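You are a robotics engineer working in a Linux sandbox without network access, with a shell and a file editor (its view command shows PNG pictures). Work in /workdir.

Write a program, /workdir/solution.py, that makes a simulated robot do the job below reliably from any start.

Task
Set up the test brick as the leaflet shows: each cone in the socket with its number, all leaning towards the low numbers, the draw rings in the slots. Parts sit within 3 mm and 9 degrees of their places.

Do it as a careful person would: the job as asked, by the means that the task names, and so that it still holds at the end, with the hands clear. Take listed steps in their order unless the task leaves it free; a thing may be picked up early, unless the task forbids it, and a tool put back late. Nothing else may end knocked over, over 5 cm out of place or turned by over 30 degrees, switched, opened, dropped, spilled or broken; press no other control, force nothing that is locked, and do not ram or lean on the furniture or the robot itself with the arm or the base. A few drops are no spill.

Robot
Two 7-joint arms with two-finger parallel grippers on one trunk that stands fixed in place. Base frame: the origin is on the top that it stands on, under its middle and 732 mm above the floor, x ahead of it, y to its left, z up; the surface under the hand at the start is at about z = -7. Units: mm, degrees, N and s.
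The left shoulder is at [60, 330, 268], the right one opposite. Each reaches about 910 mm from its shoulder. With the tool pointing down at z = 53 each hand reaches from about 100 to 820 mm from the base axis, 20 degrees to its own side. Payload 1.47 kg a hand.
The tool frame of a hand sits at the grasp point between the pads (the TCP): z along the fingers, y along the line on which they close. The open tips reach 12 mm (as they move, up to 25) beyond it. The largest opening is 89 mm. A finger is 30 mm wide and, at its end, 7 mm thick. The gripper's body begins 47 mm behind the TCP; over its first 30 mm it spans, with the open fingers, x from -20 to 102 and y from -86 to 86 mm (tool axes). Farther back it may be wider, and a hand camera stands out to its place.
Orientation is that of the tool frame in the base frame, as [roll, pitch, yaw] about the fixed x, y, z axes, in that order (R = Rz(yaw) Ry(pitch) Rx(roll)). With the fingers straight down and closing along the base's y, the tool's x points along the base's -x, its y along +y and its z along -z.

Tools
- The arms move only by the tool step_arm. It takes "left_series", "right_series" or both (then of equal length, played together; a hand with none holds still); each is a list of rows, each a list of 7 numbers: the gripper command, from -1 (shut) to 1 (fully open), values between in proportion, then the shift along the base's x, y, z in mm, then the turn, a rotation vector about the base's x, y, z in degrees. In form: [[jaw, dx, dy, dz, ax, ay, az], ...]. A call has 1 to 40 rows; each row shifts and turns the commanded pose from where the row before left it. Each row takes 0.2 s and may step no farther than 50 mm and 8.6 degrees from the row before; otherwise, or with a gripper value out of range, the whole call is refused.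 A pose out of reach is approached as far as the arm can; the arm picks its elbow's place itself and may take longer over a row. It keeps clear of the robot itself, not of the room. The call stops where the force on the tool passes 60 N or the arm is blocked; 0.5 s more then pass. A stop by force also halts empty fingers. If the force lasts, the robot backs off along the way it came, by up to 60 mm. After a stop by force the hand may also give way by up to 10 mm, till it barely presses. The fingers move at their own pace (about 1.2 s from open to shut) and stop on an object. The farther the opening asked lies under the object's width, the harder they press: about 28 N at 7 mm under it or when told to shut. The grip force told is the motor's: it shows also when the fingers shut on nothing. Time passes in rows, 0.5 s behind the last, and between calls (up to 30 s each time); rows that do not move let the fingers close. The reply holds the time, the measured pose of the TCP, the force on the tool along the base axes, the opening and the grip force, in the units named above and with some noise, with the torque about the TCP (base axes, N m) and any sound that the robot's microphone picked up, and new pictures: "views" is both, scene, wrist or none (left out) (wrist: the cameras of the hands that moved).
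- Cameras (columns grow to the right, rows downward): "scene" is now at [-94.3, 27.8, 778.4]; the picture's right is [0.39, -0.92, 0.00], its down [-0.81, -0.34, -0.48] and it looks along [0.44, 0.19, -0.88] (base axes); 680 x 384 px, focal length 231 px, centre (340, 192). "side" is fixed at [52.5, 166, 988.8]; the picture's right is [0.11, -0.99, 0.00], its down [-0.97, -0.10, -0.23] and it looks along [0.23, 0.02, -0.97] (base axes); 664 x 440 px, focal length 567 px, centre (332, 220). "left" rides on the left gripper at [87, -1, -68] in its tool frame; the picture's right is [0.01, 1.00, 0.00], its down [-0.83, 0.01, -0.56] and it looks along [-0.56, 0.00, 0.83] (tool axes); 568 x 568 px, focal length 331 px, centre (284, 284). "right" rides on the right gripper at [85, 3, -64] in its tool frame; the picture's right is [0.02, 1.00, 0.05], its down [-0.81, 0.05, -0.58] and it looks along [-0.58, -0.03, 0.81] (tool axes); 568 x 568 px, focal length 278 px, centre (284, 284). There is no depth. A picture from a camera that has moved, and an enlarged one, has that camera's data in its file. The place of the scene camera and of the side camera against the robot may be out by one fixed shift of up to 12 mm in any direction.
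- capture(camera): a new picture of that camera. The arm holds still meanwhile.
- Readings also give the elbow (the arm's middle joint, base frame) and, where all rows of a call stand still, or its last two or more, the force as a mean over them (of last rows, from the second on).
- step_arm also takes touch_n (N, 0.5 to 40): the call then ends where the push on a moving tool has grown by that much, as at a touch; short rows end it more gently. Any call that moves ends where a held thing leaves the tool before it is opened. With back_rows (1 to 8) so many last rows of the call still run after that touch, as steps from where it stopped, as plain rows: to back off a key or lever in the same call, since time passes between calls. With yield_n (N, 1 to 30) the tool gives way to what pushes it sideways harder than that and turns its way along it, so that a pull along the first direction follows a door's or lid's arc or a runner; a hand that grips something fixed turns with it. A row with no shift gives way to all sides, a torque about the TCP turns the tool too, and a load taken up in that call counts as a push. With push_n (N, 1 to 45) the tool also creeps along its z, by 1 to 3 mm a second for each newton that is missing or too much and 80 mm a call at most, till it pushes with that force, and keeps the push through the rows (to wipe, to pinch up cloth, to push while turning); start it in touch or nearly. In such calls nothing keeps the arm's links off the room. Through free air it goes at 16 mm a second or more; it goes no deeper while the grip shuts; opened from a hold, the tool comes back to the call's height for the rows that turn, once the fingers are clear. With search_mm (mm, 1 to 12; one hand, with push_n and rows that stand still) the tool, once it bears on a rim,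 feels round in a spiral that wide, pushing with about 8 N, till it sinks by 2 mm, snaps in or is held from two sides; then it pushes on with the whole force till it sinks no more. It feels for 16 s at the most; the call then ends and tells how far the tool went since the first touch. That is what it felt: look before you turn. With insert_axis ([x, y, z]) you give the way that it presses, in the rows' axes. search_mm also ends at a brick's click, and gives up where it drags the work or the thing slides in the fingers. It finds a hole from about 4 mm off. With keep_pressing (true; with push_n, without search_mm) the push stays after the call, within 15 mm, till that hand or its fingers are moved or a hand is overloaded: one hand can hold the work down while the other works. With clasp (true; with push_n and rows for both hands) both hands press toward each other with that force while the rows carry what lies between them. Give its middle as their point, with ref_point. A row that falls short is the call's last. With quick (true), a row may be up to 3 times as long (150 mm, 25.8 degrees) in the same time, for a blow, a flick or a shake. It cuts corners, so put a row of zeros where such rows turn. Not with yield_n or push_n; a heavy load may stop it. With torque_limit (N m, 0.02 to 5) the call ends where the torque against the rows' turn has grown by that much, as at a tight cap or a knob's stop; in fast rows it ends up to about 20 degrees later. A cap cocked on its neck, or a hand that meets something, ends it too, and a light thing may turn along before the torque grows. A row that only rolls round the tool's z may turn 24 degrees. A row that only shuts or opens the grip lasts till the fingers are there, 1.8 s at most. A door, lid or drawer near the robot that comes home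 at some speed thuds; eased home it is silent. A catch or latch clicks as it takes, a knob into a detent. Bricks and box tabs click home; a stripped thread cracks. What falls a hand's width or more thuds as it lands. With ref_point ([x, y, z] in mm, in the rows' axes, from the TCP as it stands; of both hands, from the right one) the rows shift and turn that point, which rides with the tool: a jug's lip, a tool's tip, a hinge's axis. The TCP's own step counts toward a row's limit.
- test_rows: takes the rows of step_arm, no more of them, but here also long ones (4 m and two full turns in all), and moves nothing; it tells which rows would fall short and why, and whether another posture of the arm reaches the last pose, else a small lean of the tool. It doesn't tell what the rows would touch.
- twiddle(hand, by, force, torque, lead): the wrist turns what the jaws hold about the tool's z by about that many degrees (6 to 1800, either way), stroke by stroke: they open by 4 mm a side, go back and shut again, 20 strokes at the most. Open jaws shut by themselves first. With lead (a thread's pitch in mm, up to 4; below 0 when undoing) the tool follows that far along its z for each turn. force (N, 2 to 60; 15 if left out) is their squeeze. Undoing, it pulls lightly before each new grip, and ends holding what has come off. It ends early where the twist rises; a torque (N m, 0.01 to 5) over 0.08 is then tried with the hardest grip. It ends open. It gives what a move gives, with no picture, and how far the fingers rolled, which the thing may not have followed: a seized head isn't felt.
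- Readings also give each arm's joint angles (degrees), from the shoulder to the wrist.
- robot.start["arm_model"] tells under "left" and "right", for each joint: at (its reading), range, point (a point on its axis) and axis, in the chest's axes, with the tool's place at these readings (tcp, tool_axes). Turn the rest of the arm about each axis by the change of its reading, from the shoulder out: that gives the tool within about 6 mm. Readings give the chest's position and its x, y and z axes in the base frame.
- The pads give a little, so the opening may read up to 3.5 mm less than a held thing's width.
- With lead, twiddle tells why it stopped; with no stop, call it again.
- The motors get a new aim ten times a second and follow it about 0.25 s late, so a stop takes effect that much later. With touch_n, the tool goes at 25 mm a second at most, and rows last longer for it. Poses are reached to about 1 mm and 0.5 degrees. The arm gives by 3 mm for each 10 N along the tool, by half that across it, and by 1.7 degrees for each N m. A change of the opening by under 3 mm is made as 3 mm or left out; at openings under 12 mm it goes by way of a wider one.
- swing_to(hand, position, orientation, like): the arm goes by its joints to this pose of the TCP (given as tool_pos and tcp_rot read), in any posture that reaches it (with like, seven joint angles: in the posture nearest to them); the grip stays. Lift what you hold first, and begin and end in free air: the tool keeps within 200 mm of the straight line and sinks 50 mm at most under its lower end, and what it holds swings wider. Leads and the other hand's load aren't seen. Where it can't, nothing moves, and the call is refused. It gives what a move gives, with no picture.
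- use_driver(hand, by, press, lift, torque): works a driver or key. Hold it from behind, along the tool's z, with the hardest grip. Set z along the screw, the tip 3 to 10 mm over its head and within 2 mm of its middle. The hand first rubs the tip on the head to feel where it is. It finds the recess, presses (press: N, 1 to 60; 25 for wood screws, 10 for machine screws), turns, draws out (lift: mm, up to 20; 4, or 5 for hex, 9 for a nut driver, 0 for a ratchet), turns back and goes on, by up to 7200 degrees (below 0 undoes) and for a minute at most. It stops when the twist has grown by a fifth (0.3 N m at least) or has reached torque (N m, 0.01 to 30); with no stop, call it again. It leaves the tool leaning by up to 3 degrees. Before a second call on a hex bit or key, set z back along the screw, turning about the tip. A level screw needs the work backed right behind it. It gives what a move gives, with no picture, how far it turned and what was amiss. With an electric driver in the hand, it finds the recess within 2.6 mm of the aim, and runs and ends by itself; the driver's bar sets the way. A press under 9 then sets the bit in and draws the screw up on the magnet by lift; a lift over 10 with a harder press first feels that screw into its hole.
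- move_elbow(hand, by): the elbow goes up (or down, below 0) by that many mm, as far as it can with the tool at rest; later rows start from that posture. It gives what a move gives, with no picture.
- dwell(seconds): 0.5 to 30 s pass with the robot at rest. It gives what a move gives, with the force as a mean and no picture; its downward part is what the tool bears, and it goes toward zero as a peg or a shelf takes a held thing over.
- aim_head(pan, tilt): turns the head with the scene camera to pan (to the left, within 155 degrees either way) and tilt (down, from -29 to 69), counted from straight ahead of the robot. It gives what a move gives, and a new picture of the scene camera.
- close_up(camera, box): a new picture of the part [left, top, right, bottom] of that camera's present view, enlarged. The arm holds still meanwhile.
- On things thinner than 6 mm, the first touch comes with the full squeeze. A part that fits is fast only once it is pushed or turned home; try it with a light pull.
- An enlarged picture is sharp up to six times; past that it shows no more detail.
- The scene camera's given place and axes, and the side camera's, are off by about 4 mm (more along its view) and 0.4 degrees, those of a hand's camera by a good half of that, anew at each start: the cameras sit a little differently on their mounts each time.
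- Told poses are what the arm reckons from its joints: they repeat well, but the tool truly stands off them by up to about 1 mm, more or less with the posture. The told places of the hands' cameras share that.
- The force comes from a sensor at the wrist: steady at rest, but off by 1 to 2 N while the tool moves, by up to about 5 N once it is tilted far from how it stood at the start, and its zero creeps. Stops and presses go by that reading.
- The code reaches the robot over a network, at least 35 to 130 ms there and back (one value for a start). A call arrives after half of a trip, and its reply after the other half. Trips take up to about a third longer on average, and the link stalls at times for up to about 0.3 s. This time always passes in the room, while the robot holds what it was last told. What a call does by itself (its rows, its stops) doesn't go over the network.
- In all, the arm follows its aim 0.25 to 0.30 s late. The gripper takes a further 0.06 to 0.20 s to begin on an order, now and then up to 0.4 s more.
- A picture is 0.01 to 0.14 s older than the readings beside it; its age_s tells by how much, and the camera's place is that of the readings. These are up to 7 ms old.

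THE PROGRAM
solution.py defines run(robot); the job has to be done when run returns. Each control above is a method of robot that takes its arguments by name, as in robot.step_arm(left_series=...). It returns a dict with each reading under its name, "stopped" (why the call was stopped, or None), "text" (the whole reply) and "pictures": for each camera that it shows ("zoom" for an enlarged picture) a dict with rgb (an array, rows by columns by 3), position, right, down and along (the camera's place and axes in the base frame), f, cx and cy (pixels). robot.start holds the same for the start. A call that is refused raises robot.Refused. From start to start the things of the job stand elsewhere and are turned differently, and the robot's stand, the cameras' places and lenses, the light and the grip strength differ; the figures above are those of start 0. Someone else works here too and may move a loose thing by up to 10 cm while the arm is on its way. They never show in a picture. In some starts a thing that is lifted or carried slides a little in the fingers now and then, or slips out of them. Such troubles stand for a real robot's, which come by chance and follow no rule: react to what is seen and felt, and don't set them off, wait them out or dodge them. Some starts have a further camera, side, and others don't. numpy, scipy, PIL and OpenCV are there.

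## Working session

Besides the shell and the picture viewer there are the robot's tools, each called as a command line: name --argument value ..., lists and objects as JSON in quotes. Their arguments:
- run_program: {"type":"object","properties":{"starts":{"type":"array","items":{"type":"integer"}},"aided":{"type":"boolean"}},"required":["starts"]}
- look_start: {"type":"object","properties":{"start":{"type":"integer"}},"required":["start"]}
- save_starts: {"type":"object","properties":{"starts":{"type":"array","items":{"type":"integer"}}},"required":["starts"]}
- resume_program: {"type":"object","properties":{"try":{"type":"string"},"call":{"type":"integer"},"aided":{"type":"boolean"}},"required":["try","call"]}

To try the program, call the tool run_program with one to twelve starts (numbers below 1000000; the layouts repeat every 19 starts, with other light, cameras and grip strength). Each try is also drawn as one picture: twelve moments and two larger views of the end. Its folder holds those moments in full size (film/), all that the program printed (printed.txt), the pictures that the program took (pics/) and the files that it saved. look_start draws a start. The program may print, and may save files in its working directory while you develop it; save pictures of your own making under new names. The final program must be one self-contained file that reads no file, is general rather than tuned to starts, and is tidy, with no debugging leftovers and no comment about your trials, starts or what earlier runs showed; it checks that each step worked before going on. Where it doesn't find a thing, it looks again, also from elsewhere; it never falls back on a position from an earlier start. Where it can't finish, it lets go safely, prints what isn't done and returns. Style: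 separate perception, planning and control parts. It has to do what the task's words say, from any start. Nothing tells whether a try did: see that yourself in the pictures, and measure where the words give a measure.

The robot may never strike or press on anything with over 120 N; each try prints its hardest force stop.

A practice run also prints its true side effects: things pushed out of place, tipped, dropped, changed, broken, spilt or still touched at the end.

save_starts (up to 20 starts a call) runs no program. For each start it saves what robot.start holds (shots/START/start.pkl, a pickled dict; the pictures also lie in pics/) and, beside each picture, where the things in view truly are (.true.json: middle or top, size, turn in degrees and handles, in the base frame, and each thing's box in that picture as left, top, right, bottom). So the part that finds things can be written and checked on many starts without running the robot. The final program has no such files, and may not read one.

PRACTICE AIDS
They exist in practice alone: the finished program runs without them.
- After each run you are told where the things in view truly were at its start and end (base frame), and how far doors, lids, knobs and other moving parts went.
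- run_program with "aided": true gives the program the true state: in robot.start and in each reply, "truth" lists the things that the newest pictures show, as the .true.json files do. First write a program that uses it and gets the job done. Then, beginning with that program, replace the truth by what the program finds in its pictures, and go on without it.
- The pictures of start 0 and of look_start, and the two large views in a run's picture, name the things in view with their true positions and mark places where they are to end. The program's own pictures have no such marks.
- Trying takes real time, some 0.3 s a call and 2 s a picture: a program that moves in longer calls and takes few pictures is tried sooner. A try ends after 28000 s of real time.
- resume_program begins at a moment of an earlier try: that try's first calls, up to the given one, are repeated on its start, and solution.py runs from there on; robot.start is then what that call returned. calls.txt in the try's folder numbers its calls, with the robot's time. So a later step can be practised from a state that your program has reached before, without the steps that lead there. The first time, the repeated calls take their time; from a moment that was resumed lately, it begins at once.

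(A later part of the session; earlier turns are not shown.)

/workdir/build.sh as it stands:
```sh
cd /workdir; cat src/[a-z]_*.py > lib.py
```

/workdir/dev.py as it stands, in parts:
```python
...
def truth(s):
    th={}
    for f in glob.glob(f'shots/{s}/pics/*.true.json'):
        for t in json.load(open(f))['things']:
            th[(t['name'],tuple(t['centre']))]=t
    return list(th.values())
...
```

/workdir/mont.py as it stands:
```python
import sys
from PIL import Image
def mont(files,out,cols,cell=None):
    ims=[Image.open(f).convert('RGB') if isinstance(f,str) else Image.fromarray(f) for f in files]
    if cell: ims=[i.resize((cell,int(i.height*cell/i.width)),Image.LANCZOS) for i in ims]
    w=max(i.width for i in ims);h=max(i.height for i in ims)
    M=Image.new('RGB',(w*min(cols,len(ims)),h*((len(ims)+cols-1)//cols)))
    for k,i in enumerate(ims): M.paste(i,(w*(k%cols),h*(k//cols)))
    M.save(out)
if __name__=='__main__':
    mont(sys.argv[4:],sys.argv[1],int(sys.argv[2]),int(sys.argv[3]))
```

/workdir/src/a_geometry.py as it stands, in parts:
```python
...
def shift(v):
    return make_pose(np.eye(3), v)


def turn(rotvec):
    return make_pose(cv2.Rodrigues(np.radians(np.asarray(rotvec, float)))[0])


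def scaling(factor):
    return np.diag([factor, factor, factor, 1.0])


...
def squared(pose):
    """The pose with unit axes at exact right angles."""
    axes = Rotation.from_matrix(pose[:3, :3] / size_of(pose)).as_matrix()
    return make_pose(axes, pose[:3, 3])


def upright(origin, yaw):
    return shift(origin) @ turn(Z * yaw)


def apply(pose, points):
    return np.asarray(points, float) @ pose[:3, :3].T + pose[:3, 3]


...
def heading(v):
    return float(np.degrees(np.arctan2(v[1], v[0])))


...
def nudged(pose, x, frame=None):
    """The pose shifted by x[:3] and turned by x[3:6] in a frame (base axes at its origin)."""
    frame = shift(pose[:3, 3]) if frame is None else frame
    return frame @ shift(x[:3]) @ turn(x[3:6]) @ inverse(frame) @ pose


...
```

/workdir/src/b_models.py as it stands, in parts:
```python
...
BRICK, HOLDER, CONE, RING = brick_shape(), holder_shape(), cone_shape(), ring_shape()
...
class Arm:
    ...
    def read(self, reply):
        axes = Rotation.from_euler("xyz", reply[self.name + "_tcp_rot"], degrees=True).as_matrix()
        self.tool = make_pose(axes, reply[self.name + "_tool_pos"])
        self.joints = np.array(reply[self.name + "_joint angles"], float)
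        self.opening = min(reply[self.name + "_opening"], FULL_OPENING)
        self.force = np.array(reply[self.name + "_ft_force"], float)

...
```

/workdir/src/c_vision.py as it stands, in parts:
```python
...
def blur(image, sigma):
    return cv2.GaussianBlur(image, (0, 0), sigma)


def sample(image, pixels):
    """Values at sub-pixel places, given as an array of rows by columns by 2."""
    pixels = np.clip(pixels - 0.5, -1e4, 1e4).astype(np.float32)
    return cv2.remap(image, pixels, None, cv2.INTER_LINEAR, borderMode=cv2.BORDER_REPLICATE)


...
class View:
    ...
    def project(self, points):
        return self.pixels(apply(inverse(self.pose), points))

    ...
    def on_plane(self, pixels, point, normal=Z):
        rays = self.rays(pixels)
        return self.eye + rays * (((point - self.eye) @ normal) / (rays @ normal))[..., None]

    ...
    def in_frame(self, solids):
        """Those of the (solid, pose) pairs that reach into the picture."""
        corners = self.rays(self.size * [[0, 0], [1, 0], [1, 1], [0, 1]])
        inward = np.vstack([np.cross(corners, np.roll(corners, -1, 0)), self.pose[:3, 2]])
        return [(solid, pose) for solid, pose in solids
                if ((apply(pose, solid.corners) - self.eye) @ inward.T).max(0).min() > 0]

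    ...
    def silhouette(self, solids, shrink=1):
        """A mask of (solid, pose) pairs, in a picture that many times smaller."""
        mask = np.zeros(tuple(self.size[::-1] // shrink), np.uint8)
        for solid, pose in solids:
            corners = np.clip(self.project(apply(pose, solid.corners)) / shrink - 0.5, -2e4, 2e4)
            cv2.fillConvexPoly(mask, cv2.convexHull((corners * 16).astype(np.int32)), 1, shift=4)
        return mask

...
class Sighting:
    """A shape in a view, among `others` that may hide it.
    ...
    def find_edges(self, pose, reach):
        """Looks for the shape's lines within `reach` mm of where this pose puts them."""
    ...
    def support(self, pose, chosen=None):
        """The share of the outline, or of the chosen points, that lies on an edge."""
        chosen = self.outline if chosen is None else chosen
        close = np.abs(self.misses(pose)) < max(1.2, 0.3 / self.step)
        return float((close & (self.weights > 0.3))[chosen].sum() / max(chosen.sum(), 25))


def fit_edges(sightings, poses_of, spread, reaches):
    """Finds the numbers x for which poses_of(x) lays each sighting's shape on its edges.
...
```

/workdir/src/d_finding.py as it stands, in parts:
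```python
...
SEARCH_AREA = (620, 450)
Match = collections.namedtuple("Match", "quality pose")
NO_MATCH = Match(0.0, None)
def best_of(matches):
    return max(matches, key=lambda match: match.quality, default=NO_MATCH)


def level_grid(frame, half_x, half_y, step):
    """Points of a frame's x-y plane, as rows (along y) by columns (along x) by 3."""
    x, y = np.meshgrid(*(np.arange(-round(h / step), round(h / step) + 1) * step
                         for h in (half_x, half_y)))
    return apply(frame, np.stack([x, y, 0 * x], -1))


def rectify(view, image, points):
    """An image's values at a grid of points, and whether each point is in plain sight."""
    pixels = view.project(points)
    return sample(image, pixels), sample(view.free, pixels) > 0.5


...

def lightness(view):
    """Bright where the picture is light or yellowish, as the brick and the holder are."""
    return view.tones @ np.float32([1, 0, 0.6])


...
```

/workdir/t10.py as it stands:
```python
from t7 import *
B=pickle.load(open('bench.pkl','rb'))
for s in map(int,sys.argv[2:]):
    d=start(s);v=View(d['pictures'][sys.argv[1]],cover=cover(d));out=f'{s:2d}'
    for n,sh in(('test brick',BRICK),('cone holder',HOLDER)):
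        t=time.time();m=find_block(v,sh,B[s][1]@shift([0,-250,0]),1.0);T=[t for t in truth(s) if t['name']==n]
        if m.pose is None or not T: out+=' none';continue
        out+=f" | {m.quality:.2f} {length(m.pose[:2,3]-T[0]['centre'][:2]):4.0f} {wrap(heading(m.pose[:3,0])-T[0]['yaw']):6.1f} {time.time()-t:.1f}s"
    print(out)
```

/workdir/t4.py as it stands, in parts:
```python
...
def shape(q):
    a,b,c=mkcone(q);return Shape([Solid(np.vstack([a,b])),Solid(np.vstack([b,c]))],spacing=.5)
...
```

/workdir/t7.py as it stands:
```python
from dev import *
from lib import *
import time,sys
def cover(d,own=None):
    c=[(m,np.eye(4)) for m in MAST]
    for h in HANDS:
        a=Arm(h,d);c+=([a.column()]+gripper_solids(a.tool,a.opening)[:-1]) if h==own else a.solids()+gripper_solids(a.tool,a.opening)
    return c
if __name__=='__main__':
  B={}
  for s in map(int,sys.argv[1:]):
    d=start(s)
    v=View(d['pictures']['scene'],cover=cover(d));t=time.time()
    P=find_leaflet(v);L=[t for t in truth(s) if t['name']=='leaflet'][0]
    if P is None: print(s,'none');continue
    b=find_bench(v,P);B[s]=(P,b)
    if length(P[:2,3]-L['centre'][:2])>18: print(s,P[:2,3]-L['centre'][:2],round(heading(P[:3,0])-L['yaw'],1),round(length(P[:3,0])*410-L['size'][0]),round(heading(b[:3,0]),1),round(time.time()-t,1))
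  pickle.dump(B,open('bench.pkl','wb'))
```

View /workdir/v/m.png

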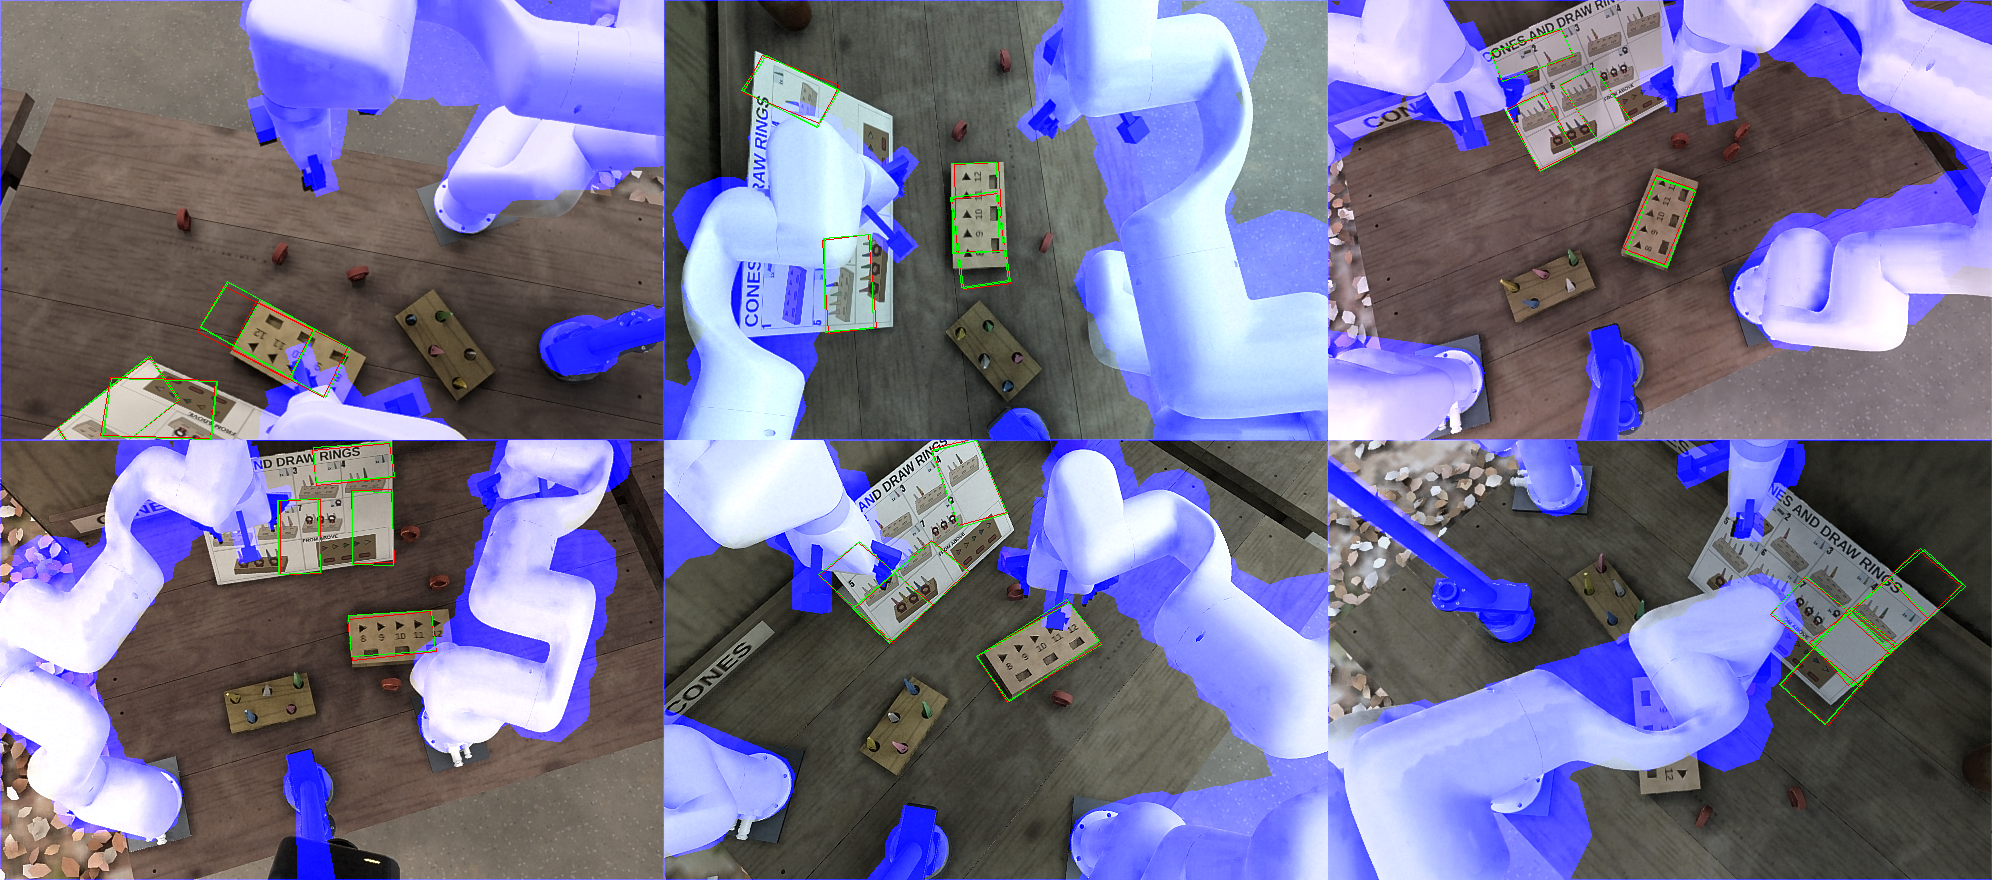

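```bash
cd /workdir && python3 - <<'E'
s=open('src/d_finding.py').read()
a=s.index("def lightness(view)")
s=s[:a]+'''def woodiness(view):
    """High where the picture is yellowish and light, as the brick and the holder are."""
    return view.tones @ np.float32([0.4, -0.4, 1])


def block_pattern(shape, points):
    """1 where these points of its top's plane lie on a block, 0 in its holes, between round it."""
    pattern = np.where(np.all(np.abs(points[..., :2]) < shape.corners.max(0)[:2], -1), 1, 0.6)
    for corners, _ in shape.rims:
        inward = np.cross(Z, np.roll(corners, -1, 0) - corners)
        pattern *= (points @ inward.T - (corners * inward).sum(1)).min(-1) < 0
    return np.float32(pattern)


def fit_block(view, shape, guess, doubt, rise, others=()):
    """Refines a block's pose, which may be off by `doubt` sideways and `rise` in height."""
    sighting = Sighting(view, shape, None, others)
    reaches = [r for r in (8, 5, 3) if r <= 2 * doubt] + [2, 1, 0.6]
    x, _ = fit_edges([sighting], lambda x: [nudged(guess, x)],
                     [doubt, doubt, rise, 0, 0, doubt / 2], reaches)
    pose = nudged(guess, x)
    sighting.find_edges(pose, 2.5)
    return Match(min(sighting.support(pose, ~sighting.on_rim) + 0.2,
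                     sighting.support(pose, sighting.on_rim)), pose)


def align_block(view, shape, guess):
    """Turns and shifts a rough pose of a block till the pattern of its holes agrees."""
    half, step, slack = shape.corners.max(0)[:2] + 6, 1.5, 16
    pattern = blur(block_pattern(shape, level_grid(np.eye(4), *half, step)), 1.0)
    light = view.tones[..., 0] if shape is BRICK else woodiness(view)
    matches = []
    for flip in (0, 180):
        turned = []
        for yaw in range(flip - 6, flip + 7, 3):
            frame = guess @ turn(Z * yaw)
            image, seen = rectify(view, light, level_grid(frame, *(half + slack * step), step))
            image[~seen] = np.median(image[seen]) if seen.any() else 0
            _, top, _, at = cv2.minMaxLoc(cv2.matchTemplate(image, pattern, cv2.TM_CCOEFF_NORMED))
            turned.append(Match(top, frame @ shift([*(np.array(at) - slack) * step, 0])))
        matches.append(best_of(turned))
    return [match.pose for match in matches]


def find_block(view, shape, area, scale, others=()):
    """The best match for the brick or the holder anywhere round the level frame `area`."""
    step = 4.0
    top = area @ shift(-Z * shape.corners[:, 2].min() * scale)
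    points = level_grid(top, *SEARCH_AREA, step)
    wood, seen = rectify(view, blur(woodiness(view), 1.5), points, others)
    if seen.sum() < 400:
        return NO_MATCH
    wood = np.float32(np.where(seen, np.clip(wood - np.percentile(wood[seen], 35), 0, 0.5), 0.15))
    patch = level_grid(np.eye(4), 160, 160, step) / scale
    best, best_yaw = np.full(seen.shape, -1.0), np.zeros(seen.shape)
    for yaw in range(0, 180, 5):
        beyond = (np.abs(apply(turn(-Z * yaw), patch)[..., :2]) - shape.corners.max(0)[:2]).max(-1)
        inside, around = beyond < 0, np.abs(beyond - 16) < 12
        score = cv2.filter2D(wood, -1, inside / inside.sum() - around / around.sum())
        best_yaw[score > best] = yaw
        best = np.maximum(best, score)
    matches = []
    while len(matches) < 8 and best.max() > 0.06:
        peak = np.unravel_index(best.argmax(), best.shape)
        rough = upright(points[peak], heading(area[:3, 0]) + best_yaw[peak]) @ scaling(scale)
        for guess in align_block(view, shape, rough):
            quality, pose = fit_block(view, shape, guess, 5, 15, others)
            pose[:3, 3] = view.on_plane(view.project(pose[:3, 3]), top[:3, 3])
            matches.append(Match(quality, pose))
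        best[np.linalg.norm(points - points[peak], axis=-1) < 80] = -1
    return best_of(matches)
'''
s=s.replace('''def rectify(view, image, points):''','''def rectify(view, image, points, others=()):''').replace("sample(view.free, pixels) > 0.5","sample(view.free - view.silhouette(view.in_frame(others)), pixels) > 0.5")
open('src/d_finding.py','w').write(s)
E
sed -i 's/,1.0);T=/,1.0,[(LEAFLET_STAND,B[s][0])]);T=/' t10.py; sh build.sh;  python3 t10.py side $(seq 0 18) > a.txt & cd /workdir; sleep 1; python3 t10.py scene $(seq 0 18) > b.txt; wait; paste a.txt b.txt
```

```text
 0 | 1.00    5   -0.2 0.8s | 0.81    2   -0.3 0.7s	 0 | 1.00    3   -0.2 1.1s | 0.64  253 -159.5 0.8s
 1 | 1.00    9   -0.2 0.8s | 0.87    9   -0.3 0.6s	 1 | 0.91    4   -1.1 1.2s | 0.63    8    0.7 0.8s
 2 | 1.00    6   -0.2 0.7s | 0.77    6    0.0 0.6s	 2 | 1.00    2    0.4 1.2s | 0.92    3    0.6 0.9s
 3 | 1.00    6    0.4 1.0s | 0.82    9   -0.3 0.7s	 3 | 1.00    9    0.7 1.2s | 0.94   10    0.3 0.9s
 4 | 1.00    2   -0.2 0.9s | 0.73    2   -0.5 0.7s	 4 | 1.00   13    0.2 1.2s | 0.69   12   -0.5 0.9s
 5 | 0.85    6   -0.2 0.8s | 0.50  313  160.3 0.6s	 5 | 0.87    9   -0.6 1.0s | 0.54  317  160.3 0.7s
 6 | 0.55    7    2.0 1.0s | 0.43  317  154.6 0.8s	 6 | 0.68   13    1.0 1.0s | 0.52  386  149.3 0.8s
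 7 | 1.00    1    0.0 0.8s | 0.54  106 -167.6 0.6s	 7 | 1.00    2    0.6 1.1s | 0.67  260  170.4 0.8s
 8 | 0.60   11   -0.4 1.1s | 0.43  290 -135.4 0.8s	 8 | 0.57   14   -0.0 1.0s | 0.45  287 -135.2 0.7s
 9 | 1.00    9   -0.4 0.9s | 0.89   10    0.4 0.7s	 9 | 1.00   12   -0.0 1.0s | 0.89   15    0.8 0.8s
10 | 1.00    6   -0.1 1.2s | 0.72    7    0.3 0.9s	10 | 0.96   11   -0.4 1.1s | 0.75   10    0.2 0.8s
11 | 0.97    8   -0.3 0.8s | 0.43   32  177.2 0.6s	11 | 0.59    6    0.3 1.0s | 0.53  568   74.3 0.7s
12 | 0.34  272   53.1 0.8s | 0.72    6   -0.3 0.6s	12 | 0.91   10   -0.2 1.2s | 0.61  307  147.8 0.9s
13 | 1.00    4    0.5 0.6s | 0.66    2   -0.4 0.5s	13 | 0.90    4    0.4 1.1s | 0.79    2   -0.4 0.8s
14 | 1.00    3    0.6 0.9s | 0.82    1    0.6 0.7s	14 | 1.00    4    0.2 0.9s | 0.94    8   -0.6 0.7s
15 | 1.00   10   -0.2 1.0s | 0.86   13   -0.5 0.8s	15 | 1.00    4    0.0 1.0s | 0.70    4   -0.1 0.8s
16 | 0.91    4    0.5 0.8s | 0.85    7   -0.1 0.6s	16 | 0.81   16    0.5 1.0s | 0.57  300 -171.5 0.7s
17 | 1.00    6   -0.4 0.8s none	17 | 1.00    3   -0.2 1.2s none
18 | 0.99    7   -0.0 1.0s | 0.59    5   -0.3 0.8s	18 | 1.00   13   -0.2 1.1s | 0.58   16   -7.5 0.8s
```

```bash
cd /workdir && python3 - <<'E'
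s=open('src/d_finding.py').read()
s=s.replace('''def fit_block(view, shape, guess, doubt, rise, others=()):
    """Refines a block's pose, which may be off by `doubt` sideways and `rise` in height."""
    sighting = Sighting(view, shape, None, others)
    reaches = [r for r in (8, 5, 3) if r <= 2 * doubt] + [2, 1, 0.6]
    x, _ = fit_edges([sighting], lambda x: [nudged(guess, x)],
                     [doubt, doubt, rise, 0, 0, doubt / 2], reaches)
    pose = nudged(guess, x)
''','''def fit_block(view, shape, guess, doubt, others=(), size_doubt=0.0):
    """Refines the pose of a block, which may be off by about `doubt` mm."""
    def poses(x):
        return [nudged(guess, x) @ scaling(1 + x[6])]

    sighting = Sighting(view, shape, None, others)
    reaches = [r for r in (8, 5, 3) if r <= 2 * doubt] + [2, 1, 0.6]
    x, _ = fit_edges([sighting], poses, [doubt, doubt, 0.3, 0, 0, doubt / 2, size_doubt], reaches)
    pose = poses(x)[0]
''')
s=s.replace('''        for guess in align_block(view, shape, rough):
            quality, pose = fit_block(view, shape, guess, 5, 15, others)
            pose[:3, 3] = view.on_plane(view.project(pose[:3, 3]), top[:3, 3])
            matches.append(Match(quality, pose))
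''','''        for guess in align_block(view, shape, rough):
            quality, pose = fit_block(view, shape, guess, 5, others, size_doubt=0.04)
            matches.append(Match(quality, squared(pose) @ scaling(scale)))
''')
open('src/d_finding.py','w').write(s)
E
sh build.sh; python3 t10.py side 6 8 17; python3 t10.py scene 6 8 11 12 16 17; python3 -c "
from dev import *
for s in (17,36,6,8):
  print([(t['name'],t['centre'],t['size']) for t in truth(s) if 'ring' not in t['name']])"
```

```text
 6 | 1.00    9   -0.4 1.0s | 0.43  317  153.8 0.8s
 8 | 1.00    8   -0.2 1.1s | 0.63    8   -0.4 0.8s
17 | 1.00    6   -0.4 0.8s none
 6 | 0.97   15   -0.7 1.1s | 0.68   12   -0.8 0.8s
 8 | 0.61   15   -0.1 1.0s | 0.46  288 -135.2 0.7s
11 | 0.96    6    0.3 0.9s | 0.55  568   74.3 0.7s
12 | 0.93   10   -0.2 1.2s | 0.61  306  148.0 0.9s
16 | 0.97   13    0.8 1.0s | 0.80   17    0.0 0.7s
17 | 1.00    3   -0.2 1.3s none
[('leaflet', [575.0, 148.0, 131.0], [415.0, 191.0, 262.0]), ('test brick', [429.0, -46.0, 16.0], [229.0, 114.0, 32.0])]
[('leaflet', [575.0, 148.0, 131.0], [415.0, 191.0, 262.0]), ('test brick', [429.0, -46.0, 16.0], [229.0, 114.0, 32.0]), ('cone holder', [147.0, -100.0, 9.0], [190.0, 96.0, 18.0])]
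[('test brick', [422.0, -164.0, 9.0], [214.0, 106.0, 30.0]), ('leaflet', [600.0, 118.0, 116.0], [389.0, 178.0, 245.0]), ('cone holder', [222.0, 80.0, 2.0], [177.0, 90.0, 17.0])]
[('test brick', [283.0, -166.0, 7.0], [213.0, 106.0, 30.0]), ('leaflet', [623.0, -95.0, 121.0], [407.0, 187.0, 257.0]), ('cone holder', [202.0, 104.0, 1.0], [176.0, 89.0, 17.0])]
```

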